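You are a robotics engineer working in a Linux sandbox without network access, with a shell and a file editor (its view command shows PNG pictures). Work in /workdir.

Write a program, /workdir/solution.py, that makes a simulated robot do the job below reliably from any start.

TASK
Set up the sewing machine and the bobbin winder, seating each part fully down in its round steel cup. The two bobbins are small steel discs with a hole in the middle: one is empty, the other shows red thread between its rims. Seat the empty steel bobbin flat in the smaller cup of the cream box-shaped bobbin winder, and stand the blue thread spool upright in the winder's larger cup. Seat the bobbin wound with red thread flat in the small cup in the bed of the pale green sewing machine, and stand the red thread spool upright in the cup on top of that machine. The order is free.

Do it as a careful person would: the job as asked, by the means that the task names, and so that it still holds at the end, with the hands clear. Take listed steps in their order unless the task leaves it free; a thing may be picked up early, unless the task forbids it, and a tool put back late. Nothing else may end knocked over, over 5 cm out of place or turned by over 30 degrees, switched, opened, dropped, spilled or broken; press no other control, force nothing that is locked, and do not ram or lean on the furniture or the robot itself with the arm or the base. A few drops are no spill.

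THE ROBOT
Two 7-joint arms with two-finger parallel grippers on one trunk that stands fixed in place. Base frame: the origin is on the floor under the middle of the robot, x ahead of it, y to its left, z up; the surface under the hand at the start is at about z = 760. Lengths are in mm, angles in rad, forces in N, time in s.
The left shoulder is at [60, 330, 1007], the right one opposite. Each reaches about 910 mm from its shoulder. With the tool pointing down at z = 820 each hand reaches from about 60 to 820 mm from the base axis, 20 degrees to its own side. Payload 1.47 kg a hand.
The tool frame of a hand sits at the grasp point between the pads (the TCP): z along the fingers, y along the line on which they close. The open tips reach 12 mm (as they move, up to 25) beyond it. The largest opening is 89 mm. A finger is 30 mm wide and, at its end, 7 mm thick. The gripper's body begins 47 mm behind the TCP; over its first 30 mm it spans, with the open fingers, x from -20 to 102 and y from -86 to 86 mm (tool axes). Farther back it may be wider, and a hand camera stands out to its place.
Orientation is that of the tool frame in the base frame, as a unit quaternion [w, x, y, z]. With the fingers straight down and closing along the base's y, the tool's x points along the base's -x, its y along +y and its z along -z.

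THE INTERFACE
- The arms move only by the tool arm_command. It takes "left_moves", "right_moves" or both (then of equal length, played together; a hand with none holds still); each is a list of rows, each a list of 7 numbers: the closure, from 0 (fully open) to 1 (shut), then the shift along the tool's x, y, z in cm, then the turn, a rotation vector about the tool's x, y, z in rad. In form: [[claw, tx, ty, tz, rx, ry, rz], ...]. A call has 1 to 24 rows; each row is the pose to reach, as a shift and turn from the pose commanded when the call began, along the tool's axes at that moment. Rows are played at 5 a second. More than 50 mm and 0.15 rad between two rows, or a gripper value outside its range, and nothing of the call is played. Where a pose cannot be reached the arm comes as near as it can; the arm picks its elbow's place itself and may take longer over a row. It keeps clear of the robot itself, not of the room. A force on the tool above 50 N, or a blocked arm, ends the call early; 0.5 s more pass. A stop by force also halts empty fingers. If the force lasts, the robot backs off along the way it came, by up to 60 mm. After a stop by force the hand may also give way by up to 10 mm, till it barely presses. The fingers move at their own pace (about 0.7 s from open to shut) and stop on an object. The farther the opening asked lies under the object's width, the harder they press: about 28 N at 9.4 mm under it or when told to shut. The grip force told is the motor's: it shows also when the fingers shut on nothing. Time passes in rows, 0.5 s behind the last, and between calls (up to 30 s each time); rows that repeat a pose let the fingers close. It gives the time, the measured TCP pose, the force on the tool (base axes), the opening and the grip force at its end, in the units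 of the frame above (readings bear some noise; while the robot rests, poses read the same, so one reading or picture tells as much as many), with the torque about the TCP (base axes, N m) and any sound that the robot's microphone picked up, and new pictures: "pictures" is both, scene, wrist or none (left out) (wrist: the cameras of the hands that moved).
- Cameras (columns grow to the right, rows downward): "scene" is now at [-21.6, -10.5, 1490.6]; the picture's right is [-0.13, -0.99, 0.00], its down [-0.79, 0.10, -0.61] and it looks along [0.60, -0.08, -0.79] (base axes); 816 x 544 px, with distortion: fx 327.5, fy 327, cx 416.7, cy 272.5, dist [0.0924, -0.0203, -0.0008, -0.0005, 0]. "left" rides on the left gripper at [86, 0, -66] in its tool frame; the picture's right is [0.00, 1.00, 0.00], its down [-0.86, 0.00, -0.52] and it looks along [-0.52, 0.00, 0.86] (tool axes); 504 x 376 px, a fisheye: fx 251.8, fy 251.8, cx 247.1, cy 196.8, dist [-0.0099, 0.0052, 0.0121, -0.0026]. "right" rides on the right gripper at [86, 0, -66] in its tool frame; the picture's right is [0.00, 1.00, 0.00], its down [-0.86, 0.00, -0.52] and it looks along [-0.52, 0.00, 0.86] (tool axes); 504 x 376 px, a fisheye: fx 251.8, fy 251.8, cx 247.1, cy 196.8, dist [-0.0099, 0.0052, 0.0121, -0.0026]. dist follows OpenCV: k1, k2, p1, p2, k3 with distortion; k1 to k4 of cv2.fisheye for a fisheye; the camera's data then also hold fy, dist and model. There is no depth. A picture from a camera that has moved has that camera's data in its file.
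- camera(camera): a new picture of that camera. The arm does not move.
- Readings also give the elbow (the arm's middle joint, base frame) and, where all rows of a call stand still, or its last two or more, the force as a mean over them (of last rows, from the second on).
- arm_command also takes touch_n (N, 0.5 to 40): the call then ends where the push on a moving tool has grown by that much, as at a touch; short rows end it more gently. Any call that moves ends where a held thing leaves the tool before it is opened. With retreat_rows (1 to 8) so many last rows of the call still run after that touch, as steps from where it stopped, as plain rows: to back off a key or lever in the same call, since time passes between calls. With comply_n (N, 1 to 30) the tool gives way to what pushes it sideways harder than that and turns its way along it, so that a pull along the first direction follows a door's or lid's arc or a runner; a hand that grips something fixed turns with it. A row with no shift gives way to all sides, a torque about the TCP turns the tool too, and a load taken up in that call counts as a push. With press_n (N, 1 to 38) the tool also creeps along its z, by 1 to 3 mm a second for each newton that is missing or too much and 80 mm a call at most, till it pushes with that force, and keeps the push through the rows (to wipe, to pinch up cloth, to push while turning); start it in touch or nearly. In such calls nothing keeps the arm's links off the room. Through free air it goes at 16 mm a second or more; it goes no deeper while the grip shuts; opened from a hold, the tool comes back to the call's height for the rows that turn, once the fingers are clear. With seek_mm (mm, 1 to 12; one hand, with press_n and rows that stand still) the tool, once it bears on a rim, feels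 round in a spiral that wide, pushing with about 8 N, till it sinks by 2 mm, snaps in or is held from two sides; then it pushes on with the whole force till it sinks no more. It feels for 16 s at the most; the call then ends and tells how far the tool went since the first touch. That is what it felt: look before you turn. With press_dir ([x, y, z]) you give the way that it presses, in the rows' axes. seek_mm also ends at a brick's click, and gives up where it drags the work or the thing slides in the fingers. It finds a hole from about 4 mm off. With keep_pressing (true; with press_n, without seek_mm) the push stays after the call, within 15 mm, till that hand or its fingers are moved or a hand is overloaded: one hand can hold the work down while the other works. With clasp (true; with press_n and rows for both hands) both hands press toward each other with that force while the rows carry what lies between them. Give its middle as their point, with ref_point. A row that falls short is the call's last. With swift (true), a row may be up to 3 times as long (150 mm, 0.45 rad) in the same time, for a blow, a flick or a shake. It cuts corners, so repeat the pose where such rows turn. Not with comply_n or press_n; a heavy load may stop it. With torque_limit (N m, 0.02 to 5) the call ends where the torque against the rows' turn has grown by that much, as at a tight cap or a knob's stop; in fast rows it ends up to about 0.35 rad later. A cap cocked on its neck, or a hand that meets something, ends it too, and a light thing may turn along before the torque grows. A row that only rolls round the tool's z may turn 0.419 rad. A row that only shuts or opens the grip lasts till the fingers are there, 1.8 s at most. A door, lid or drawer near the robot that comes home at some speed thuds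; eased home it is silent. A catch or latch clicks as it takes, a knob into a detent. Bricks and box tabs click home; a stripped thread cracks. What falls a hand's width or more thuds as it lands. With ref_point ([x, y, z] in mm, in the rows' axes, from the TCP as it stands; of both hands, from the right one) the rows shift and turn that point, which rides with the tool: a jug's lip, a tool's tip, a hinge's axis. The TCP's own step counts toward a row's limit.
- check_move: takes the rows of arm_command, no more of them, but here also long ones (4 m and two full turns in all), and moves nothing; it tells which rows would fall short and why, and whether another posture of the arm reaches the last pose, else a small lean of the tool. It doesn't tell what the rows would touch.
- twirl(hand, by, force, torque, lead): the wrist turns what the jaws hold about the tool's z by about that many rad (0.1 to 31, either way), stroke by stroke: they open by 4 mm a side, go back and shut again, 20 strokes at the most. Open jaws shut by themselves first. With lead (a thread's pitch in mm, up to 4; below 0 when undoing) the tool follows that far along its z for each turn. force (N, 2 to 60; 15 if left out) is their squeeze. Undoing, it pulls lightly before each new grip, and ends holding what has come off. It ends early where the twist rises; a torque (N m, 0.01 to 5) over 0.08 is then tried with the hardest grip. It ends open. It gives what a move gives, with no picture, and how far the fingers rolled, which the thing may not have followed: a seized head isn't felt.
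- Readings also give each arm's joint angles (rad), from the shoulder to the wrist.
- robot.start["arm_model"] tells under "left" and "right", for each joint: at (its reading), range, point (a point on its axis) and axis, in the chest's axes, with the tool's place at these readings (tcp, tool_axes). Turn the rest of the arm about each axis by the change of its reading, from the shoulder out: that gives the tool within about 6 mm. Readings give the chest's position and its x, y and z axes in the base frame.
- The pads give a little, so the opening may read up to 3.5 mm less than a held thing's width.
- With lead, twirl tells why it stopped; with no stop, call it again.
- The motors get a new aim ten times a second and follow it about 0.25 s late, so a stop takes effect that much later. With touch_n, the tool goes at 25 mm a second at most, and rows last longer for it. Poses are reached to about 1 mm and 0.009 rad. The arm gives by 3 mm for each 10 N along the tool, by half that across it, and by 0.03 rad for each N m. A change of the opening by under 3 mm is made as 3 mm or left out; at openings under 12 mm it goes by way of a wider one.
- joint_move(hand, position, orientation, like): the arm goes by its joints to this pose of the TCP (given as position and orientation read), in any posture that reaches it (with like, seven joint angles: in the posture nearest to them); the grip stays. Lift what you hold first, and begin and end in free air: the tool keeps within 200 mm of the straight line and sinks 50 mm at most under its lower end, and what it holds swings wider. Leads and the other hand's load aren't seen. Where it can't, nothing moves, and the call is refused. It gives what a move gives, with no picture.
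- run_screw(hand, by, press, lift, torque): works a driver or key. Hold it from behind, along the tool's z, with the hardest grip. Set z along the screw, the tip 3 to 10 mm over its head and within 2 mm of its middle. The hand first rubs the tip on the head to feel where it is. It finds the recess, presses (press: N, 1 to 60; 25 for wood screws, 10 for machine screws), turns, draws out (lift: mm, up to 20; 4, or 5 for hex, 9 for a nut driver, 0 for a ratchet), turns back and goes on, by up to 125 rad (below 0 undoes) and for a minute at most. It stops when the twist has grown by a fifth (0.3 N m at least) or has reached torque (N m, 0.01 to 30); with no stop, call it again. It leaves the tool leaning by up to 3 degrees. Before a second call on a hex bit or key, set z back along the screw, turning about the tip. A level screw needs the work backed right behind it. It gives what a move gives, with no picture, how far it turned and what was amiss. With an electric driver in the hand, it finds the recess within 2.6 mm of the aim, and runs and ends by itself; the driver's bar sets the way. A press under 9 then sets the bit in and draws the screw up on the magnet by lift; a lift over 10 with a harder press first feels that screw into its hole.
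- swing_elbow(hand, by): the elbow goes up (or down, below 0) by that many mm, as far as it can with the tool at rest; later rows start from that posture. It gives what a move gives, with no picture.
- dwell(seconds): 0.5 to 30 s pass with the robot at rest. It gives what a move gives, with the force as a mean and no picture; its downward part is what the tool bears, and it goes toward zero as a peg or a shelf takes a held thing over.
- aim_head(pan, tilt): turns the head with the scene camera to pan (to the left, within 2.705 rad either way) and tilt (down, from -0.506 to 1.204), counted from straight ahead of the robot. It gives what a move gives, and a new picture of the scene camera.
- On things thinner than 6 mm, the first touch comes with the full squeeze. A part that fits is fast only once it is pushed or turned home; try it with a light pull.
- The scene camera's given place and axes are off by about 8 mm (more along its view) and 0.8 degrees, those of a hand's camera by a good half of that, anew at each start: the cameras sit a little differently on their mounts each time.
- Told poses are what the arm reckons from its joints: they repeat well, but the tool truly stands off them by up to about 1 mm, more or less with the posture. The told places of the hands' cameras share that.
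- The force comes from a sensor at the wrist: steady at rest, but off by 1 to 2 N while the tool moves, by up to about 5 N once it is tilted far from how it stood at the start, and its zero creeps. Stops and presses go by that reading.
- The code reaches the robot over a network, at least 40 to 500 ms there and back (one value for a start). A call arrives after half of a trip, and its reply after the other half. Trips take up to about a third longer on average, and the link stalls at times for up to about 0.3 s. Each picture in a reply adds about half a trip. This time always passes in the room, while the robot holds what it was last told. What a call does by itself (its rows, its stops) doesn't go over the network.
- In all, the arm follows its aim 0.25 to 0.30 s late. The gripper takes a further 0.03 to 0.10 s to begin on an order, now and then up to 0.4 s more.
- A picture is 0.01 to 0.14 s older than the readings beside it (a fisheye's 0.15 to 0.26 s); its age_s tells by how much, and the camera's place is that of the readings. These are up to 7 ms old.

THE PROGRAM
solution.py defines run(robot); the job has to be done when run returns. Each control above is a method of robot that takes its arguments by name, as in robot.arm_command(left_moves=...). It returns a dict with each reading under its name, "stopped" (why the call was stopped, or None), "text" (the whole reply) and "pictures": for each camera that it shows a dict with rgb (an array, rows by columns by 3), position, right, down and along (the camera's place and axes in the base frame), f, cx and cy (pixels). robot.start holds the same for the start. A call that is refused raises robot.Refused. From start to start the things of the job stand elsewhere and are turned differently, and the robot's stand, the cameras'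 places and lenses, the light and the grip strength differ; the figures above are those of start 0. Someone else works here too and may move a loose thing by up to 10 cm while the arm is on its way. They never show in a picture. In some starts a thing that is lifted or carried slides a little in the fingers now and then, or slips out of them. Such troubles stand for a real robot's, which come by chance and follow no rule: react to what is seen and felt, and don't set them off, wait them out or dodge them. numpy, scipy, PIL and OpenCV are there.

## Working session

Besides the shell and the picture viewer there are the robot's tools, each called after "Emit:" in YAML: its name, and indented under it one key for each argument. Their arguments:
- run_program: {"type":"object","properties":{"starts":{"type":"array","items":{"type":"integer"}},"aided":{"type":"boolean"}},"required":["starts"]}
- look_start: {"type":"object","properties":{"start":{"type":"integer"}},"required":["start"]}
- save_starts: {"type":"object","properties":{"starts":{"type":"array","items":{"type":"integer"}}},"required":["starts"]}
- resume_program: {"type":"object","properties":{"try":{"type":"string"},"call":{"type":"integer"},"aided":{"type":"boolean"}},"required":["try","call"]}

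Start 0 reads:
time: 0.0
left_position: [372.0, 122.5, 1218.0]
left_orientation: [0.0, 0.0, 1.0, 0.0]
left_ft_force: [0.0, 0.0, 0.0]
left_ft_torque: [0.0, 0.0, 0.0]
left_finger_gap: 88.8
left_grip_force: 0.0
left_joint angles: [0.815, -0.229, -0.18, 1.541, -0.042, 1.824, -2.513]
left_elbow: [56.2, 348.0, 1303.9]
right_position: [334.1, -203.2, 1271.3]
right_orientation: [0.0, 0.0, 1.0, 0.0]
right_ft_force: [0.0, 0.0, 0.0]
right_ft_torque: [0.0, 0.0, 0.0]
right_finger_gap: 88.8
right_grip_force: 0.0
right_joint angles: [1.225, -0.417, -0.476, 1.461, -0.211, 2.047, -2.454]
right_elbow: [56.9, -409.8, 1294.1]
chest position: [0.0, -0.1, 1006.9]
chest axes: [[1.0, 0.0004, 0.0], [-0.0004, 1.0, 0.0], [0.0, 0.0, 1.0]]
head pan, tilt: [-0.131, 0.915]
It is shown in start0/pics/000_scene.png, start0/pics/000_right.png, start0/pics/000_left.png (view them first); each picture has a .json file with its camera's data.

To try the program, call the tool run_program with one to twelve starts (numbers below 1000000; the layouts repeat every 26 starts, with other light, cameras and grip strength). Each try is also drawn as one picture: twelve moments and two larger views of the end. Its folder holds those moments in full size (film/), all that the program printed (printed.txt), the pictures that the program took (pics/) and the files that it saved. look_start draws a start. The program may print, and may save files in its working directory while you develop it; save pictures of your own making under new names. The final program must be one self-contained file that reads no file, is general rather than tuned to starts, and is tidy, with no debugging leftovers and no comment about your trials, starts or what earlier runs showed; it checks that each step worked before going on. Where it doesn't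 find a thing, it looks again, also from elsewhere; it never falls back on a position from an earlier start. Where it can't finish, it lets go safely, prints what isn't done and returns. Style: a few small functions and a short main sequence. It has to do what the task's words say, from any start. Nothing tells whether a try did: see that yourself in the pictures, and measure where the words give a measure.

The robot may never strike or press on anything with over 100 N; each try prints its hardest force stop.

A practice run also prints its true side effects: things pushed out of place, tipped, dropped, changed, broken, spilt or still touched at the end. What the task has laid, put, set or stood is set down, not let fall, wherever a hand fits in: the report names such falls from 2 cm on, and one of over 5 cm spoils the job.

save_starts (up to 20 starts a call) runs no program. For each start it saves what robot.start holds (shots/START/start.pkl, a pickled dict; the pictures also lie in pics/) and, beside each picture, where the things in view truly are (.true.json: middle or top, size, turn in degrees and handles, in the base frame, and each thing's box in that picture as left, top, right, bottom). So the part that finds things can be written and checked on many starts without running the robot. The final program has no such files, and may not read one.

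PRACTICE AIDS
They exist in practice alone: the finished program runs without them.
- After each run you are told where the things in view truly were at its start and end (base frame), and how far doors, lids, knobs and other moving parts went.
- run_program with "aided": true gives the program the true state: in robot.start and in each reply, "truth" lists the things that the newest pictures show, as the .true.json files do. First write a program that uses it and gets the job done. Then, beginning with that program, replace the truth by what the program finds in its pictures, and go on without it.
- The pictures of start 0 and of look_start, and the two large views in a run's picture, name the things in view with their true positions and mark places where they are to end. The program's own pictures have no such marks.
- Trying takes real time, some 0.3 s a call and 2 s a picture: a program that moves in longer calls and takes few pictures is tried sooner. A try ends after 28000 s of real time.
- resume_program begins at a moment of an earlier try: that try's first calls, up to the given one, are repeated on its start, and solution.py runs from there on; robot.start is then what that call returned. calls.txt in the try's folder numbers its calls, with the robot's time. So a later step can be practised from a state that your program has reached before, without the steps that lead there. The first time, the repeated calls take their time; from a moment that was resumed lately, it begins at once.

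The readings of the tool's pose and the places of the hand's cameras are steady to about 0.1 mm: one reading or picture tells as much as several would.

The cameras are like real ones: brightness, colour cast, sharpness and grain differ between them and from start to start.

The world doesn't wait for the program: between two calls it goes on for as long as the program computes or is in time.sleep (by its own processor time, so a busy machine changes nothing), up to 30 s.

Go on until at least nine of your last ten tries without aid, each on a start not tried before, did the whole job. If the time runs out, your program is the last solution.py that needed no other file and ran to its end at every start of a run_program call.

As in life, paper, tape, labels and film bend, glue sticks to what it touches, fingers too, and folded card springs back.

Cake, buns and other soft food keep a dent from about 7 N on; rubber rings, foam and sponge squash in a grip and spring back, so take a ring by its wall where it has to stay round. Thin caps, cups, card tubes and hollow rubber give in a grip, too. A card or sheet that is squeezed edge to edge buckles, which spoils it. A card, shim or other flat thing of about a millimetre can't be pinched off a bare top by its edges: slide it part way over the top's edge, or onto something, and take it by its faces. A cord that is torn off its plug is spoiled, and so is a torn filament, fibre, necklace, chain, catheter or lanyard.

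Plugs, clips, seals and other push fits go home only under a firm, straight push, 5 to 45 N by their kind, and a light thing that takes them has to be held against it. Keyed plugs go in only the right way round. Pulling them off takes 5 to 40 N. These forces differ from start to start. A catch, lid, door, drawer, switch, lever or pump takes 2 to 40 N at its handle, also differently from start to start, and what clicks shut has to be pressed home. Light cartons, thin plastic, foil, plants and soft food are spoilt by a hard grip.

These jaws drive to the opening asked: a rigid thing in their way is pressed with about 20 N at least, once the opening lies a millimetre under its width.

```bash
cd /workdir; ls -laR . | head -60; cat start0/pics/*.json; nproc; free -g; python3 -c "import cv2, scipy, numpy; print(cv2.__version__, scipy.__version__, numpy.__version__)"; pip list 2>/dev/null
```

```text
.:
total 16
drwxr-xr-x  4 agent agent 4096 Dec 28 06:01 .
drwxr-xr-x 22 root  root  4096 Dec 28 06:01 ..
drwxr-xr-x  2 agent agent 4096 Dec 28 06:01 pics
drwxr-xr-x  3 agent agent 4096 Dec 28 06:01 start0

./pics:
total 8
drwxr-xr-x 2 agent agent 4096 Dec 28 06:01 .
drwxr-xr-x 4 agent agent 4096 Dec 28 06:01 ..

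./start0:
total 12
drwxr-xr-x 3 agent agent 4096 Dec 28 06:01 .
drwxr-xr-x 4 agent agent 4096 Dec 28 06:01 ..
drwxr-xr-x 2 agent agent 4096 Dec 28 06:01 pics

./start0/pics:
total 1104
drwxr-xr-x 2 agent agent   4096 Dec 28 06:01 .
drwxr-xr-x 3 agent agent   4096 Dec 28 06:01 ..
-rw-r--r-- 1 agent agent    272 Jan  1  1970 000_left.json
-rw-r--r-- 1 agent agent 294790 Jan  1  1970 000_left.png
-rw-r--r-- 1 agent agent    272 Jan  1  1970 000_right.json
-rw-r--r-- 1 agent agent 252094 Jan  1  1970 000_right.png
-rw-r--r-- 1 agent agent    276 Jan  1  1970 000_scene.json
-rw-r--r-- 1 agent agent 560068 Jan  1  1970 000_scene.png
{"position": [286.2, 121.0, 1284.2], "right": [-0.0002, 1.0, -0.0009], "down": [0.8568, 0.0006, 0.5157], "along": [0.5158, -0.0006, -0.8568], "f": 251.8, "cx": 247.1, "cy": 196.8, "fy": 251.8, "dist": [-0.0099, 0.0052, 0.0121, -0.0026], "model": "fisheye", "age_s": 0.241}{"position": [247.5, -203.0, 1336.4], "right": [0.0013, 1.0, -0.0009], "down": [0.8568, -0.0006, 0.5156], "along": [0.5156, -0.0015, -0.8568], "f": 251.8, "cx": 247.1, "cy": 196.8, "fy": 251.8, "dist": [-0.0099, 0.0052, 0.0121, -0.0026], "model": "fisheye", "age_s": 0.21}{"position": [-21.6, -10.5, 1490.6], "right": [-0.1298, -0.9915, 0.0], "down": [-0.786, 0.1029, -0.6096], "along": [0.6044, -0.0791, -0.7927], "f": 327.5, "cx": 416.7, "cy": 272.5, "fy": 327.0, "dist": [0.0924, -0.0203, -0.0008, -0.0005, 0], "model": "radial", "age_s": 0.094}2
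               total        used        free      shared  buff/cache   available
Mem:               3           0           3           0           0           3
Swap:              0           0           0
4.12.0 1.16.1 2.3.5
```

View /workdir/start0/pics/000_scene.png

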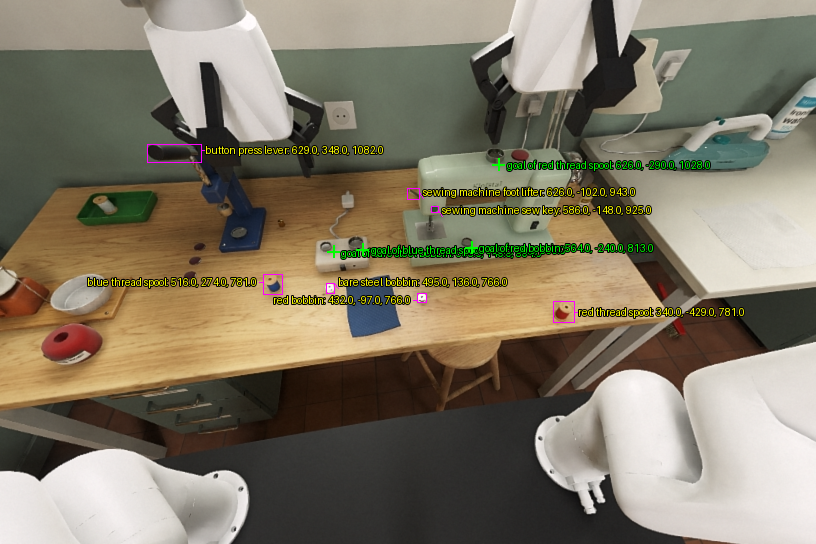

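View /workdir/start0/pics/000_right.png

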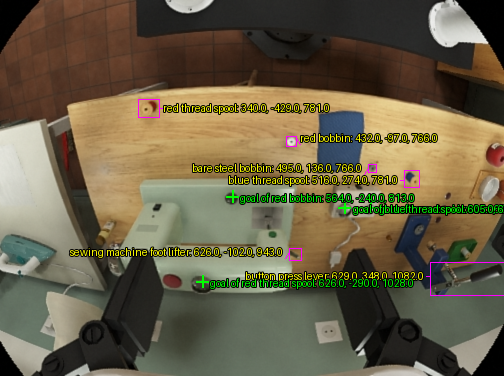

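View /workdir/start0/pics/000_left.png

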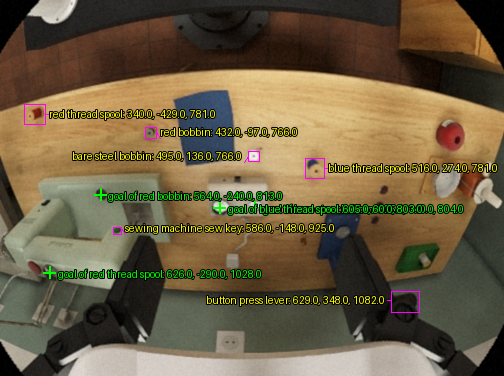

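Emit:
save_starts:
  starts: [0,1,2,3,4,5,6,7,8,9,10,11,12,13,14,15,16,17,18,19]

```text
shots/0: start.pkl, pics/000_scene.true.json, pics/000_right.true.json, pics/000_left.true.json
shots/1: start.pkl, pics/000_scene.true.json, pics/000_right.true.json, pics/000_left.true.json
shots/2: start.pkl, pics/000_scene.true.json, pics/000_right.true.json, pics/000_left.true.json
shots/3: start.pkl, pics/000_scene.true.json, pics/000_right.true.json, pics/000_left.true.json
shots/4: start.pkl, pics/000_scene.true.json, pics/000_right.true.json, pics/000_left.true.json
shots/5: start.pkl, pics/000_scene.true.json, pics/000_right.true.json, pics/000_left.true.json
shots/6: start.pkl, pics/000_scene.true.json, pics/000_right.true.json, pics/000_left.true.json
shots/7: start.pkl, pics/000_scene.true.json, pics/000_right.true.json, pics/000_left.true.json
shots/8: start.pkl, pics/000_scene.true.json, pics/000_right.true.json, pics/000_left.true.json
shots/9: start.pkl, pics/000_scene.true.json, pics/000_right.true.json, pics/000_left.true.json
shots/10: start.pkl, pics/000_scene.true.json, pics/000_right.true.json, pics/000_left.true.json
shots/11: start.pkl, pics/000_scene.true.json, pics/000_right.true.json, pics/000_left.true.json
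shots/12: start.pkl, pics/000_scene.true.json, pics/000_right.true.json, pics/000_left.true.json
shots/13: start.pkl, pics/000_scene.true.json, pics/000_right.true.json, pics/000_left.true.json
shots/14: start.pkl, pics/000_scene.true.json, pics/000_right.true.json, pics/000_left.true.json
shots/15: start.pkl, pics/000_scene.true.json, pics/000_right.true.json, pics/000_left.true.json
shots/16: start.pkl, pics/000_scene.true.json, pics/000_right.true.json, pics/000_left.true.json
shots/17: start.pkl, pics/000_scene.true.json, pics/000_right.true.json, pics/000_left.true.json
shots/18: start.pkl, pics/000_scene.true.json, pics/000_right.true.json, pics/000_left.true.json
shots/19: start.pkl, pics/000_scene.true.json, pics/000_right.true.json, pics/000_left.true.json
```

Emit:
save_starts:
  starts: [20,21,22,23,24,25]

```text
shots/20: start.pkl, pics/000_scene.true.json, pics/000_right.true.json, pics/000_left.true.json
shots/21: start.pkl, pics/000_scene.true.json, pics/000_right.true.json, pics/000_left.true.json
shots/22: start.pkl, pics/000_scene.true.json, pics/000_right.true.json, pics/000_left.true.json
shots/23: start.pkl, pics/000_scene.true.json, pics/000_right.true.json, pics/000_left.true.json
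shots/24: start.pkl, pics/000_scene.true.json, pics/000_right.true.json, pics/000_left.true.json
shots/25: start.pkl, pics/000_scene.true.json, pics/000_right.true.json, pics/000_left.true.json
```

```bash
cd /workdir; mkdir -p dev; cat > dev/tab.py <<'E'
import pickle,json,numpy as np
names=["bare steel bobbin","blue thread spool","red bobbin","red thread spool","bobbin winder's chuck","bobbin winder's spool cup","sewing machine's bobbin cup","sewing machine's spool cup","button press lever"]
for s in range(26):
    T={}
    for c in ('scene','left','right'):
        for t in json.load(open(f'shots/{s}/pics/000_{c}.true.json'))['things']:
            T[t['name']]=t
    st=pickle.load(open(f'shots/{s}/start.pkl','rb'))
    print(s,st['left_position'],st['right_position'],st['head pan, tilt'],st['chest position'],st['left_orientation'],st['right_orientation'])
    for n in T:
        t=T[n]
        print('    ',n,t.get('centre',t.get('top')),t.get('size'),t.get('yaw'),t.get('tilt'))
E
python3 dev/tab.py
```

```text
0 [372.0, 122.5, 1218.0] [334.1, -203.2, 1271.3] [-0.131, 0.915] [0.0, -0.1, 1006.9] [0.0, 0.0, 1.0, 0.0] [0.0, 0.0, 1.0, 0.0]
     bare steel bobbin [495.0, 136.0, 766.0] [21.0, 21.0, 12.0] 67.0 0
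     bobbin winder's chuck [605.0, 140.0, 804.0] [25.0, 25.0] -90.0 None
     blue thread spool [516.0, 274.0, 781.0] [32.0, 32.0, 42.0] -16.0 0
     bobbin winder's spool cup [605.0, 60.0, 803.0] [36.0, 36.0] -90.0 None
     red bobbin [432.0, -97.0, 766.0] [21.0, 21.0, 12.0] -134.0 0
     sewing machine's bobbin cup [564.0, -240.0, 813.0] [25.0, 25.0] -90.0 None
     red thread spool [340.0, -429.0, 781.0] [32.0, 32.0, 42.0] -85.0 0
     sewing machine's spool cup [626.0, -290.0, 1028.0] [36.0, 36.0] -90.0 None
     button press lever [629.0, 348.0, 1082.0] None None None
     sewing machine sew key [586.0, -148.0, 925.0] None None None
     sewing machine foot lifter [626.0, -102.0, 943.0] None None None
1 [376.3, 107.2, 1218.4] [358.9, -156.6, 1218.0] [0.028, 0.857] [-0.1, -0.1, 1007.0] [0.0, 0.001, 1.0, -0.001] [0.0, -0.001, 1.0, 0.0]
     bare steel bobbin [486.0, 126.0, 766.0] [21.0, 21.0, 12.0] 92.0 0
     bobbin winder's chuck [605.0, 140.0, 804.0] [25.0, 25.0] -90.0 None
     blue thread spool [436.0, 390.0, 781.0] [32.0, 32.0, 42.0] 129.0 0
     bobbin winder's spool cup [605.0, 60.0, 803.0] [36.0, 36.0] -90.0 None
     red bobbin [433.0, -78.0, 766.0] [21.0, 21.0, 12.0] -159.0 0
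     sewing machine's bobbin cup [564.0, -240.0, 813.0] [25.0, 25.0] -90.0 None
     red thread spool [416.0, -343.0, 781.0] [32.0, 32.0, 42.0] -31.0 0
     sewing machine's spool cup [626.0, -290.0, 1028.0] [36.0, 36.0] -90.0 None
     sewing machine sew key [586.0, -148.0, 925.0] None None None
     button press lever [629.0, 348.0, 1082.0] None None None
     sewing machine foot lifter [626.0, -102.0, 943.0] None None None
2 [345.6, 183.8, 1217.5] [358.4, -157.6, 1217.9] [-0.038, 0.735] [-0.1, 0.2, 1007.1] [-0.001, -0.001, 1.0, 0.0] [0.0, 0.0, 1.0, 0.0]
     bare steel bobbin [418.0, 287.0, 766.0] [21.0, 21.0, 12.0] 52.0 0
     bobbin winder's chuck [555.0, 140.0, 804.0] [25.0, 25.0] -90.0 None
     blue thread spool [380.0, 360.0, 781.0] [32.0, 32.0, 42.0] 58.0 0
     bobbin winder's spool cup [555.0, 60.0, 803.0] [36.0, 36.0] -90.0 None
     red bobbin [374.0, -119.0, 766.0] [21.0, 21.0, 12.0] 58.0 0
     sewing machine's bobbin cup [514.0, -240.0, 813.0] [25.0, 25.0] -90.0 None
     red thread spool [433.0, -102.0, 781.0] [32.0, 32.0, 42.0] -20.0 0
     sewing machine's spool cup [576.0, -290.0, 1028.0] [36.0, 36.0] -90.0 None
     button press lever [579.0, 348.0, 1082.0] None None None
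     sewing machine sew key [536.0, -148.0, 925.0] None None None
     sewing machine foot lifter [576.0, -102.0, 943.0] None None None
     sewing machine needle bar [564.0, -148.0, 880.0] None None None
     sewing machine presser foot [578.0, -148.0, 852.0] None None None
     sewing machine [576.0, -280.0, 899.0] [400.0, 190.0, 279.0] -90.0 0
3 [386.0, 68.9, 1218.9] [333.4, -205.3, 1242.9] [-0.251, 0.801] [-0.2, -0.1, 1007.2] [0.001, 0.0, 1.0, -0.001] [0.0, 0.0, 1.0, 0.0]
     bare steel bobbin [464.0, 194.0, 766.0] [21.0, 21.0, 12.0] 105.0 0
     bobbin winder's chuck [605.0, 90.0, 804.0] [25.0, 25.0] -90.0 None
     blue thread spool [342.0, 128.0, 781.0] [32.0, 32.0, 42.0] 72.0 0
     bobbin winder's spool cup [605.0, 10.0, 803.0] [36.0, 36.0] -90.0 None
     red bobbin [427.0, -122.0, 766.0] [21.0, 21.0, 12.0] -5.0 0
     sewing machine's bobbin cup [564.0, -290.0, 813.0] [25.0, 25.0] -90.0 None
     red thread spool [365.0, -217.0, 781.0] [32.0, 32.0, 42.0] 95.0 0
     sewing machine's spool cup [626.0, -340.0, 1028.0] [36.0, 36.0] -90.0 None
     button press lever [629.0, 298.0, 1082.0] None None None
     sewing machine sew key [586.0, -198.0, 925.0] None None None
     sewing machine foot lifter [626.0, -153.0, 943.0] None None None
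4 [373.4, 117.9, 1218.0] [359.0, -155.6, 1263.4] [0.065, 0.883] [-0.1, 0.0, 1007.0] [0.0, 0.0, 1.0, 0.0] [0.0, 0.0, 1.0, 0.0]
     bare steel bobbin [513.0, 208.0, 766.0] [21.0, 21.0, 12.0] 92.0 0
     bobbin winder's chuck [655.0, 140.0, 804.0] [25.0, 25.0] -90.0 None
     blue thread spool [541.0, 312.0, 781.0] [32.0, 32.0, 42.0] 94.0 0
     bobbin winder's spool cup [655.0, 60.0, 803.0] [36.0, 36.0] -90.0 None
     red bobbin [495.0, -212.0, 766.0] [21.0, 21.0, 12.0] -115.0 0
     sewing machine's bobbin cup [614.0, -240.0, 813.0] [25.0, 25.0] -90.0 None
     red thread spool [505.0, -282.0, 781.0] [32.0, 32.0, 42.0] -46.0 0
     sewing machine's spool cup [676.0, -290.0, 1028.0] [36.0, 36.0] -90.0 None
     button press lever [679.0, 348.0, 1082.0] None None None
     sewing machine sew key [636.0, -148.0, 925.0] None None None
5 [380.2, 95.6, 1217.5] [264.1, -181.0, 1306.1] [-0.368, 0.775] [0.0, -0.2, 1007.0] [-0.001, -0.001, 1.0, 0.0] [0.0, 0.0, 1.0, 0.0]
     bare steel bobbin [511.0, 208.0, 766.0] [21.0, 21.0, 12.0] 176.0 0
     bobbin winder's chuck [655.0, 90.0, 804.0] [25.0, 25.0] -90.0 None
     blue thread spool [421.0, 70.0, 781.0] [32.0, 32.0, 42.0] -89.0 0
     bobbin winder's spool cup [655.0, 10.0, 803.0] [36.0, 36.0] -90.0 None
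     red bobbin [486.0, -235.0, 766.0] [21.0, 21.0, 12.0] -13.0 0
     sewing machine's bobbin cup [614.0, -290.0, 813.0] [25.0, 25.0] -90.0 None
     red thread spool [377.0, -324.0, 781.0] [32.0, 32.0, 42.0] 142.0 0
     sewing machine's spool cup [676.0, -340.0, 1028.0] [36.0, 36.0] -90.0 None
     button press lever [679.0, 298.0, 1082.0] None None None
6 [339.7, 194.6, 1275.4] [307.5, -89.4, 1263.4] [-0.045, 0.766] [-0.1, -0.1, 1006.9] [0.0, 0.0, 1.0, 0.0] [0.0, -0.001, 1.0, 0.0]
     bare steel bobbin [438.0, 262.0, 766.0] [21.0, 21.0, 12.0] -55.0 0
     bobbin winder's chuck [555.0, 140.0, 804.0] [25.0, 25.0] -90.0 None
     blue thread spool [388.0, 411.0, 781.0] [32.0, 32.0, 42.0] -167.0 0
     bobbin winder's spool cup [555.0, 60.0, 803.0] [36.0, 36.0] -90.0 None
     red bobbin [378.0, -110.0, 766.0] [21.0, 21.0, 12.0] 52.0 0
     sewing machine's bobbin cup [514.0, -240.0, 813.0] [25.0, 25.0] -90.0 None
     red thread spool [287.0, -92.0, 781.0] [32.0, 32.0, 42.0] 105.0 0
     sewing machine's spool cup [576.0, -290.0, 1028.0] [36.0, 36.0] -90.0 None
     button press lever [579.0, 348.0, 1082.0] None None None
     sewing machine sew key [536.0, -148.0, 925.0] None None None
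     sewing machine foot lifter [576.0, -102.0, 943.0] None None None
7 [364.7, 141.4, 1217.8] [344.5, -186.3, 1246.9] [-0.243, 0.894] [0.1, -0.0, 1007.1] [-0.001, 0.001, 1.0, -0.001] [0.001, 0.0, 1.0, 0.0]
     bare steel bobbin [454.0, 234.0, 766.0] [21.0, 21.0, 12.0] 112.0 0
     bobbin winder's chuck [605.0, 140.0, 804.0] [25.0, 25.0] -90.0 None
     blue thread spool [384.0, 340.0, 781.0] [32.0, 32.0, 42.0] -16.0 0
     bobbin winder's spool cup [605.0, 60.0, 803.0] [36.0, 36.0] -90.0 None
     red bobbin [436.0, -131.0, 766.0] [21.0, 21.0, 12.0] -76.0 0
     sewing machine's bobbin cup [564.0, -240.0, 813.0] [25.0, 25.0] -90.0 None
     red thread spool [480.0, -200.0, 781.0] [32.0, 32.0, 42.0] -59.0 0
     sewing machine's spool cup [626.0, -290.0, 1028.0] [36.0, 36.0] -90.0 None
     button press lever [629.0, 348.0, 1082.0] None None None
     sewing machine sew key [586.0, -148.0, 925.0] None None None
     sewing machine foot lifter [626.0, -103.0, 943.0] None None None
8 [370.7, 125.8, 1217.6] [354.3, -166.3, 1263.1] [0.12, 0.616] [0.0, 0.0, 1006.9] [0.0, 0.0, 1.0, 0.0] [-0.001, -0.001, 1.0, 0.0]
     bare steel bobbin [507.0, 132.0, 766.0] [21.0, 21.0, 12.0] -110.0 0
     bobbin winder's chuck [655.0, 140.0, 804.0] [25.0, 25.0] -90.0 None
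     blue thread spool [477.0, 449.0, 781.0] [32.0, 32.0, 42.0] 25.0 0
     bobbin winder's spool cup [655.0, 60.0, 803.0] [36.0, 36.0] -90.0 None
     red bobbin [485.0, -125.0, 766.0] [21.0, 21.0, 12.0] -10.0 0
     sewing machine's bobbin cup [614.0, -240.0, 813.0] [25.0, 25.0] -90.0 None
     red thread spool [535.0, -64.0, 781.0] [32.0, 32.0, 42.0] -25.0 0
     sewing machine's spool cup [676.0, -290.0, 1028.0] [36.0, 36.0] -90.0 None
     button press lever [679.0, 348.0, 1082.0] None None None
     sewing machine sew key [636.0, -148.0, 925.0] None None None
9 [367.2, 136.3, 1217.9] [348.7, -179.3, 1218.0] [0.164, 0.775] [-0.2, -0.0, 1007.1] [0.0, -0.001, 1.0, 0.0] [0.0, -0.001, 1.0, 0.0]
     bare steel bobbin [458.0, 174.0, 766.0] [21.0, 21.0, 12.0] 155.0 0
     bobbin winder's chuck [605.0, 140.0, 804.0] [25.0, 25.0] -90.0 None
     blue thread spool [482.0, 481.0, 781.0] [32.0, 32.0, 42.0] 121.0 0
     bobbin winder's spool cup [605.0, 60.0, 803.0] [36.0, 36.0] -90.0 None
     red bobbin [421.0, -138.0, 766.0] [21.0, 21.0, 12.0] 45.0 0
     sewing machine's bobbin cup [564.0, -240.0, 813.0] [25.0, 25.0] -90.0 None
     red thread spool [349.0, -105.0, 781.0] [32.0, 32.0, 42.0] 72.0 0
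     sewing machine's spool cup [626.0, -290.0, 1028.0] [36.0, 36.0] -90.0 None
     button press lever [629.0, 348.0, 1082.0] None None None
     sewing machine sew key [586.0, -148.0, 925.0] None None None
     sewing machine foot lifter [626.0, -102.0, 943.0] None None None
     sewing machine needle bar [614.0, -148.0, 880.0] None None None
10 [367.7, 133.1, 1248.6] [371.6, -124.4, 1248.3] [-0.119, 0.932] [-0.0, -0.1, 1007.1] [0.0, 0.001, 1.0, 0.0] [0.002, 0.001, 1.0, 0.001]
     bare steel bobbin [497.0, 190.0, 766.0] [21.0, 21.0, 12.0] -146.0 0
     bobbin winder's chuck [605.0, 190.0, 804.0] [25.0, 25.0] -90.0 None
     blue thread spool [368.0, 359.0, 781.0] [32.0, 32.0, 42.0] -176.0 0
     bobbin winder's spool cup [605.0, 110.0, 803.0] [36.0, 36.0] -90.0 None
     red bobbin [450.0, -181.0, 766.0] [21.0, 21.0, 12.0] 142.0 0
     sewing machine's bobbin cup [564.0, -190.0, 813.0] [25.0, 25.0] -90.0 None
     red thread spool [441.0, -58.0, 781.0] [32.0, 32.0, 42.0] 0.0 0
     sewing machine's spool cup [626.0, -240.0, 1028.0] [36.0, 36.0] -90.0 None
     sewing machine sew key [586.0, -98.0, 925.0] None None None
     sewing machine foot lifter [626.0, -53.0, 943.0] None None None
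     button press lever [629.0, 398.0, 1082.0] None None None
     sewing machine needle bar [614.0, -98.0, 880.0] None None None
11 [383.1, 81.3, 1218.2] [329.6, -211.9, 1251.1] [0.019, 0.75] [0.1, -0.0, 1007.0] [0.0, 0.0, 1.0, 0.0] [0.001, 0.001, 1.0, 0.001]
     bare steel bobbin [478.0, 130.0, 766.0] [21.0, 21.0, 12.0] 83.0 0
     bobbin winder's chuck [605.0, 140.0, 804.0] [25.0, 25.0] -90.0 None
     blue thread spool [378.0, 203.0, 781.0] [32.0, 32.0, 42.0] -29.0 0
     bobbin winder's spool cup [605.0, 60.0, 803.0] [36.0, 36.0] -90.0 None
     red bobbin [452.0, -86.0, 766.0] [21.0, 21.0, 12.0] 2.0 0
     sewing machine's bobbin cup [564.0, -240.0, 813.0] [25.0, 25.0] -90.0 None
     red thread spool [420.0, -357.0, 781.0] [32.0, 32.0, 42.0] -164.0 0
     sewing machine's spool cup [626.0, -290.0, 1028.0] [36.0, 36.0] -90.0 None
     button press lever [629.0, 348.0, 1082.0] None None None
     sewing machine foot lifter [626.0, -103.0, 943.0] None None None
     sewing machine sew key [586.0, -148.0, 925.0] None None None
12 [376.1, 108.7, 1218.0] [352.0, -171.4, 1217.8] [-0.414, 0.78] [0.2, 0.0, 1006.8] [0.0, 0.0, 1.0, 0.0] [0.0, 0.0, 1.0, 0.0]
     bare steel bobbin [442.0, 147.0, 766.0] [21.0, 21.0, 12.0] -49.0 0
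     bobbin winder's chuck [555.0, 90.0, 804.0] [25.0, 25.0] -90.0 None
     blue thread spool [325.0, 189.0, 781.0] [32.0, 32.0, 42.0] -178.0 0
     bobbin winder's spool cup [555.0, 10.0, 803.0] [36.0, 36.0] -90.0 None
     red bobbin [408.0, -213.0, 766.0] [21.0, 21.0, 12.0] 64.0 0
     sewing machine's bobbin cup [514.0, -290.0, 813.0] [25.0, 25.0] -90.0 None
     red thread spool [433.0, -136.0, 781.0] [32.0, 32.0, 42.0] 86.0 0
     sewing machine's spool cup [576.0, -340.0, 1028.0] [36.0, 36.0] -90.0 None
     button press lever [579.0, 298.0, 1082.0] None None None
     sewing machine sew key [536.0, -198.0, 925.0] None None None
     sewing machine foot lifter [576.0, -152.0, 943.0] None None None
     sewing machine presser foot [578.0, -198.0, 852.0] None None None
     sewing machine [576.0, -330.0, 899.0] [400.0, 190.0, 279.0] -90.0 0
13 [308.7, 86.8, 1283.6] [339.8, -194.9, 1239.0] [0.061, 0.96] [-0.1, 0.1, 1007.1] [0.001, -0.001, 1.0, 0.0] [-0.001, -0.001, 1.0, -0.001]
     bare steel bobbin [455.0, 206.0, 766.0] [21.0, 21.0, 12.0] -81.0 0
     bobbin winder's chuck [605.0, 140.0, 804.0] [25.0, 25.0] -90.0 None
     blue thread spool [413.0, 406.0, 781.0] [32.0, 32.0, 42.0] 112.0 0
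     bobbin winder's spool cup [605.0, 60.0, 803.0] [36.0, 36.0] -90.0 None
     red bobbin [411.0, -59.0, 766.0] [21.0, 21.0, 12.0] -178.0 0
     sewing machine's bobbin cup [564.0, -240.0, 813.0] [25.0, 25.0] -90.0 None
     red thread spool [326.0, -495.0, 781.0] [32.0, 32.0, 42.0] 76.0 0
     sewing machine's spool cup [626.0, -290.0, 1028.0] [36.0, 36.0] -90.0 None
     sewing machine sew key [586.0, -148.0, 925.0] None None None
     sewing machine foot lifter [626.0, -102.0, 943.0] None None None
14 [372.0, 123.1, 1218.3] [337.8, -198.5, 1218.5] [0.173, 0.773] [-0.0, -0.1, 1007.0] [0.001, 0.0, 1.0, -0.001] [0.0, -0.001, 1.0, 0.0]
     bare steel bobbin [426.0, 164.0, 766.0] [21.0, 21.0, 12.0] -34.0 0
     bobbin winder's chuck [555.0, 140.0, 804.0] [25.0, 25.0] -90.0 None
     blue thread spool [462.0, 311.0, 781.0] [32.0, 32.0, 42.0] -11.0 0
     bobbin winder's spool cup [555.0, 60.0, 803.0] [36.0, 36.0] -90.0 None
     red bobbin [404.0, -273.0, 766.0] [21.0, 21.0, 12.0] 74.0 0
     sewing machine's bobbin cup [514.0, -240.0, 813.0] [25.0, 25.0] -90.0 None
     red thread spool [403.0, -208.0, 781.0] [32.0, 32.0, 42.0] -169.0 0
     sewing machine's spool cup [576.0, -290.0, 1028.0] [36.0, 36.0] -90.0 None
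     button press lever [579.0, 348.0, 1082.0] None None None
     sewing machine sew key [536.0, -148.0, 925.0] None None None
     sewing machine foot lifter [576.0, -102.0, 943.0] None None None
     sewing machine [576.0, -280.0, 899.0] [400.0, 190.0, 279.0] -90.0 0
     sewing machine presser foot [578.0, -148.0, 852.0] None None None
     sewing machine hand wheel [576.0, -486.0, 970.0] None None None
15 [341.7, 191.4, 1217.9] [359.2, -157.2, 1218.4] [0.176, 0.918] [0.0, 0.1, 1007.0] [0.0, -0.001, 1.0, 0.0] [0.001, 0.001, 1.0, 0.0]
     bare steel bobbin [447.0, 188.0, 766.0] [21.0, 21.0, 12.0] 91.0 0
     bobbin winder's chuck [605.0, 190.0, 804.0] [25.0, 25.0] -90.0 None
     blue thread spool [391.0, 249.0, 781.0] [32.0, 32.0, 42.0] 49.0 0
     bobbin winder's spool cup [605.0, 110.0, 803.0] [36.0, 36.0] -90.0 None
     red bobbin [386.0, -51.0, 766.0] [21.0, 21.0, 12.0] -74.0 0
     sewing machine's bobbin cup [564.0, -190.0, 813.0] [25.0, 25.0] -90.0 None
     red thread spool [389.0, -202.0, 781.0] [32.0, 32.0, 42.0] 169.0 0
     sewing machine's spool cup [626.0, -240.0, 1028.0] [36.0, 36.0] -90.0 None
     sewing machine sew key [586.0, -98.0, 925.0] None None None
     button press lever [629.0, 398.0, 1082.0] None None None
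     sewing machine foot lifter [626.0, -53.0, 943.0] None None None
     sewing machine [626.0, -230.0, 899.0] [400.0, 190.0, 279.0] -90.0 0
16 [275.0, 165.3, 1297.1] [375.7, -110.0, 1217.3] [0.068, 0.944] [-0.2, -0.1, 1007.0] [0.001, -0.001, 1.0, 0.0] [-0.001, 0.0, 1.0, 0.0]
     bare steel bobbin [447.0, 273.0, 766.0] [21.0, 21.0, 12.0] -30.0 0
     bobbin winder's chuck [605.0, 190.0, 804.0] [25.0, 25.0] -90.0 None
     blue thread spool [399.0, 434.0, 781.0] [32.0, 32.0, 42.0] 107.0 0
     bobbin winder's spool cup [605.0, 110.0, 803.0] [36.0, 36.0] -90.0 None
     red bobbin [383.0, -101.0, 766.0] [21.0, 21.0, 12.0] -26.0 0
     sewing machine's bobbin cup [564.0, -190.0, 813.0] [25.0, 25.0] -90.0 None
     red thread spool [435.0, -46.0, 781.0] [32.0, 32.0, 42.0] -170.0 0
     sewing machine's spool cup [626.0, -240.0, 1028.0] [36.0, 36.0] -90.0 None
     sewing machine sew key [586.0, -98.0, 925.0] None None None
     sewing machine foot lifter [626.0, -53.0, 943.0] None None None
     sewing machine [626.0, -230.0, 899.0] [400.0, 190.0, 279.0] -90.0 0
     sewing machine presser foot [628.0, -98.0, 852.0] None None None
17 [285.7, 144.7, 1285.5] [364.2, -144.0, 1218.1] [0.14, 0.974] [0.1, -0.1, 1007.1] [0.0, 0.0, 1.0, -0.001] [0.0, 0.0, 1.0, 0.0]
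     bare steel bobbin [564.0, 238.0, 766.0] [21.0, 21.0, 12.0] 134.0 0
     bobbin winder's chuck [655.0, 190.0, 804.0] [25.0, 25.0] -90.0 None
     blue thread spool [533.0, 363.0, 781.0] [32.0, 32.0, 42.0] -40.0 0
     bobbin winder's spool cup [655.0, 110.0, 803.0] [36.0, 36.0] -90.0 None
     red bobbin [494.0, -176.0, 766.0] [21.0, 21.0, 12.0] 54.0 0
     sewing machine's bobbin cup [614.0, -190.0, 813.0] [25.0, 25.0] -90.0 None
     red thread spool [413.0, -293.0, 781.0] [32.0, 32.0, 42.0] -52.0 0
     sewing machine's spool cup [676.0, -240.0, 1028.0] [36.0, 36.0] -90.0 None
     sewing machine sew key [636.0, -98.0, 925.0] None None None
     sewing machine foot lifter [676.0, -52.0, 943.0] None None None
18 [289.3, 137.6, 1283.6] [346.0, -183.8, 1252.3] [0.021, 0.801] [-0.1, -0.1, 1007.0] [0.0, 0.0, 1.0, 0.0] [0.001, 0.0, 1.0, 0.0]
     bare steel bobbin [444.0, 154.0, 766.0] [21.0, 21.0, 12.0] -47.0 0
     bobbin winder's chuck [605.0, 140.0, 804.0] [25.0, 25.0] -90.0 None
     blue thread spool [498.0, 330.0, 781.0] [32.0, 32.0, 42.0] -177.0 0
     bobbin winder's spool cup [605.0, 60.0, 803.0] [36.0, 36.0] -90.0 None
     red bobbin [415.0, -59.0, 766.0] [21.0, 21.0, 12.0] -48.0 0
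     sewing machine's bobbin cup [564.0, -240.0, 813.0] [25.0, 25.0] -90.0 None
     red thread spool [396.0, -293.0, 781.0] [32.0, 32.0, 42.0] 17.0 0
     sewing machine's spool cup [626.0, -290.0, 1028.0] [36.0, 36.0] -90.0 None
     sewing machine sew key [586.0, -148.0, 925.0] None None None
     sewing machine foot lifter [626.0, -103.0, 943.0] None None None
     button press lever [629.0, 348.0, 1082.0] None None None
19 [320.0, 15.5, 1257.8] [289.8, -263.2, 1304.9] [-0.328, 0.902] [-0.2, -0.1, 1007.0] [0.0, 0.0, 1.0, 0.0] [0.001, 0.0, 1.0, -0.001]
     bare steel bobbin [405.0, 186.0, 766.0] [21.0, 21.0, 12.0] -63.0 0
     bobbin winder's chuck [555.0, 90.0, 804.0] [25.0, 25.0] -90.0 None
     blue thread spool [383.0, 72.0, 781.0] [32.0, 32.0, 42.0] 54.0 0
     bobbin winder's spool cup [555.0, 10.0, 803.0] [36.0, 36.0] -90.0 None
     red bobbin [363.0, -254.0, 766.0] [21.0, 21.0, 12.0] -83.0 0
     sewing machine's bobbin cup [514.0, -290.0, 813.0] [25.0, 25.0] -90.0 None
     red thread spool [274.0, -486.0, 781.0] [32.0, 32.0, 42.0] 87.0 0
     sewing machine's spool cup [576.0, -340.0, 1028.0] [36.0, 36.0] -90.0 None
     button press lever [579.0, 298.0, 1082.0] None None None
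     sewing machine foot lifter [576.0, -153.0, 943.0] None None None
20 [306.8, 91.7, 1268.8] [297.5, -117.4, 1300.0] [0.07, 0.852] [0.1, 0.0, 1007.0] [0.0, 0.0, 1.0, 0.0] [0.0, -0.001, 1.0, 0.0]
     bare steel bobbin [548.0, 191.0, 766.0] [21.0, 21.0, 12.0] -134.0 0
     bobbin winder's chuck [655.0, 140.0, 804.0] [25.0, 25.0] -90.0 None
     blue thread spool [468.0, 121.0, 781.0] [32.0, 32.0, 42.0] 18.0 0
     bobbin winder's spool cup [655.0, 60.0, 803.0] [36.0, 36.0] -90.0 None
     red bobbin [521.0, -104.0, 766.0] [21.0, 21.0, 12.0] -154.0 0
     sewing machine's bobbin cup [614.0, -240.0, 813.0] [25.0, 25.0] -90.0 None
     red thread spool [458.0, -231.0, 781.0] [32.0, 32.0, 42.0] -39.0 0
     sewing machine's spool cup [676.0, -290.0, 1028.0] [36.0, 36.0] -90.0 None
21 [375.6, 110.3, 1242.5] [290.9, -134.0, 1306.4] [-0.34, 0.752] [-0.1, -0.0, 1007.1] [0.0, 0.0, 1.0, 0.0] [0.0, 0.0, 1.0, 0.0]
     bare steel bobbin [549.0, 206.0, 766.0] [21.0, 21.0, 12.0] 134.0 0
     bobbin winder's chuck [655.0, 90.0, 804.0] [25.0, 25.0] -90.0 None
     blue thread spool [562.0, 156.0, 781.0] [32.0, 32.0, 42.0] -70.0 0
     bobbin winder's spool cup [655.0, 10.0, 803.0] [36.0, 36.0] -90.0 None
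     red bobbin [505.0, -161.0, 766.0] [21.0, 21.0, 12.0] 109.0 0
     sewing machine's bobbin cup [614.0, -290.0, 813.0] [25.0, 25.0] -90.0 None
     red thread spool [407.0, -269.0, 781.0] [32.0, 32.0, 42.0] -35.0 0
     sewing machine's spool cup [676.0, -340.0, 1028.0] [36.0, 36.0] -90.0 None
     button press lever [679.0, 298.0, 1082.0] None None None
22 [381.3, 88.8, 1218.2] [259.6, -187.5, 1314.1] [-0.017, 0.883] [0.1, 0.3, 1006.9] [0.0, 0.0, 1.0, 0.0] [0.0, -0.001, 1.0, 0.0]
     bare steel bobbin [504.0, 207.0, 766.0] [21.0, 21.0, 12.0] 14.0 0
     bobbin winder's chuck [605.0, 90.0, 804.0] [25.0, 25.0] -90.0 None
     blue thread spool [464.0, 358.0, 781.0] [32.0, 32.0, 42.0] -40.0 0
     bobbin winder's spool cup [605.0, 10.0, 803.0] [36.0, 36.0] -90.0 None
     red bobbin [436.0, -109.0, 766.0] [21.0, 21.0, 12.0] 133.0 0
     sewing machine's bobbin cup [564.0, -290.0, 813.0] [25.0, 25.0] -90.0 None
     red thread spool [448.0, -480.0, 781.0] [32.0, 32.0, 42.0] -164.0 0
     sewing machine's spool cup [626.0, -340.0, 1028.0] [36.0, 36.0] -90.0 None
     button press lever [629.0, 298.0, 1082.0] None None None
     sewing machine foot lifter [626.0, -152.0, 943.0] None None None
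23 [375.7, 111.5, 1218.7] [286.0, -144.5, 1284.8] [-0.007, 0.726] [0.1, 0.2, 1006.8] [0.0, -0.001, 1.0, -0.001] [0.0, 0.0, 1.0, 0.0]
     bare steel bobbin [502.0, 181.0, 766.0] [21.0, 21.0, 12.0] -128.0 0
     bobbin winder's chuck [655.0, 90.0, 804.0] [25.0, 25.0] -90.0 None
     blue thread spool [521.0, 285.0, 781.0] [32.0, 32.0, 42.0] 7.0 0
     bobbin winder's spool cup [655.0, 10.0, 803.0] [36.0, 36.0] -90.0 None
     red bobbin [458.0, -169.0, 766.0] [21.0, 21.0, 12.0] -5.0 0
     sewing machine's bobbin cup [614.0, -290.0, 813.0] [25.0, 25.0] -90.0 None
     red thread spool [413.0, -196.0, 781.0] [32.0, 32.0, 42.0] 84.0 0
     sewing machine's spool cup [676.0, -340.0, 1028.0] [36.0, 36.0] -90.0 None
     button press lever [679.0, 298.0, 1082.0] None None None
24 [381.1, 90.3, 1218.1] [332.5, -206.4, 1217.8] [-0.079, 0.754] [-0.1, 0.1, 1006.8] [0.0, 0.0, 1.0, 0.0] [0.0, -0.001, 1.0, 0.0]
     bare steel bobbin [463.0, 161.0, 766.0] [21.0, 21.0, 12.0] 23.0 0
     bobbin winder's chuck [605.0, 90.0, 804.0] [25.0, 25.0] -90.0 None
     blue thread spool [473.0, 300.0, 781.0] [32.0, 32.0, 42.0] -97.0 0
     bobbin winder's spool cup [605.0, 10.0, 803.0] [36.0, 36.0] -90.0 None
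     red bobbin [411.0, -167.0, 766.0] [21.0, 21.0, 12.0] -142.0 0
     sewing machine's bobbin cup [564.0, -290.0, 813.0] [25.0, 25.0] -90.0 None
     red thread spool [498.0, -468.0, 781.0] [32.0, 32.0, 42.0] 82.0 0
     sewing machine's spool cup [626.0, -340.0, 1028.0] [36.0, 36.0] -90.0 None
     button press lever [629.0, 298.0, 1082.0] None None None
     sewing machine sew key [586.0, -198.0, 925.0] None None None
     sewing machine foot lifter [626.0, -152.0, 943.0] None None None
25 [459.6, 55.0, 1247.4] [324.5, -218.5, 1276.3] [0.024, 0.995] [0.1, -0.0, 1006.9] [0.0, 0.0, 1.0, 0.0] [0.001, 0.0, 1.0, -0.001]
     bare steel bobbin [443.0, 158.0, 766.0] [21.0, 21.0, 12.0] -169.0 0
     bobbin winder's chuck [605.0, 90.0, 804.0] [25.0, 25.0] -90.0 None
     blue thread spool [376.0, 81.0, 781.0] [32.0, 32.0, 42.0] -54.0 0
     bobbin winder's spool cup [605.0, 10.0, 803.0] [36.0, 36.0] -90.0 None
     red bobbin [416.0, -280.0, 766.0] [21.0, 21.0, 12.0] -6.0 0
     sewing machine's bobbin cup [564.0, -290.0, 813.0] [25.0, 25.0] -90.0 None
     red thread spool [448.0, -191.0, 781.0] [32.0, 32.0, 42.0] 158.0 0
     sewing machine's spool cup [626.0, -340.0, 1028.0] [36.0, 36.0] -90.0 None
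     button press lever [629.0, 298.0, 1082.0] None None None
     sewing machine foot lifter [626.0, -152.0, 943.0] None None None
     sewing machine sew key [586.0, -198.0, 925.0] None None None
```

```bash
cd /workdir; cat > dev/mont.py <<'E'
import cv2,numpy as np
for k in range(0,26,4):
    ims=[cv2.imread(f'shots/{s}/pics/000_scene.png') for s in range(k,min(k+4,26))]
    while len(ims)<4: ims.append(np.zeros_like(ims[0]))
    cv2.imwrite(f'dev/m{k}.png',np.vstack([np.hstack(ims[:2]),np.hstack(ims[2:])]))
E
python3 dev/mont.py
```

```text
(no output)
```

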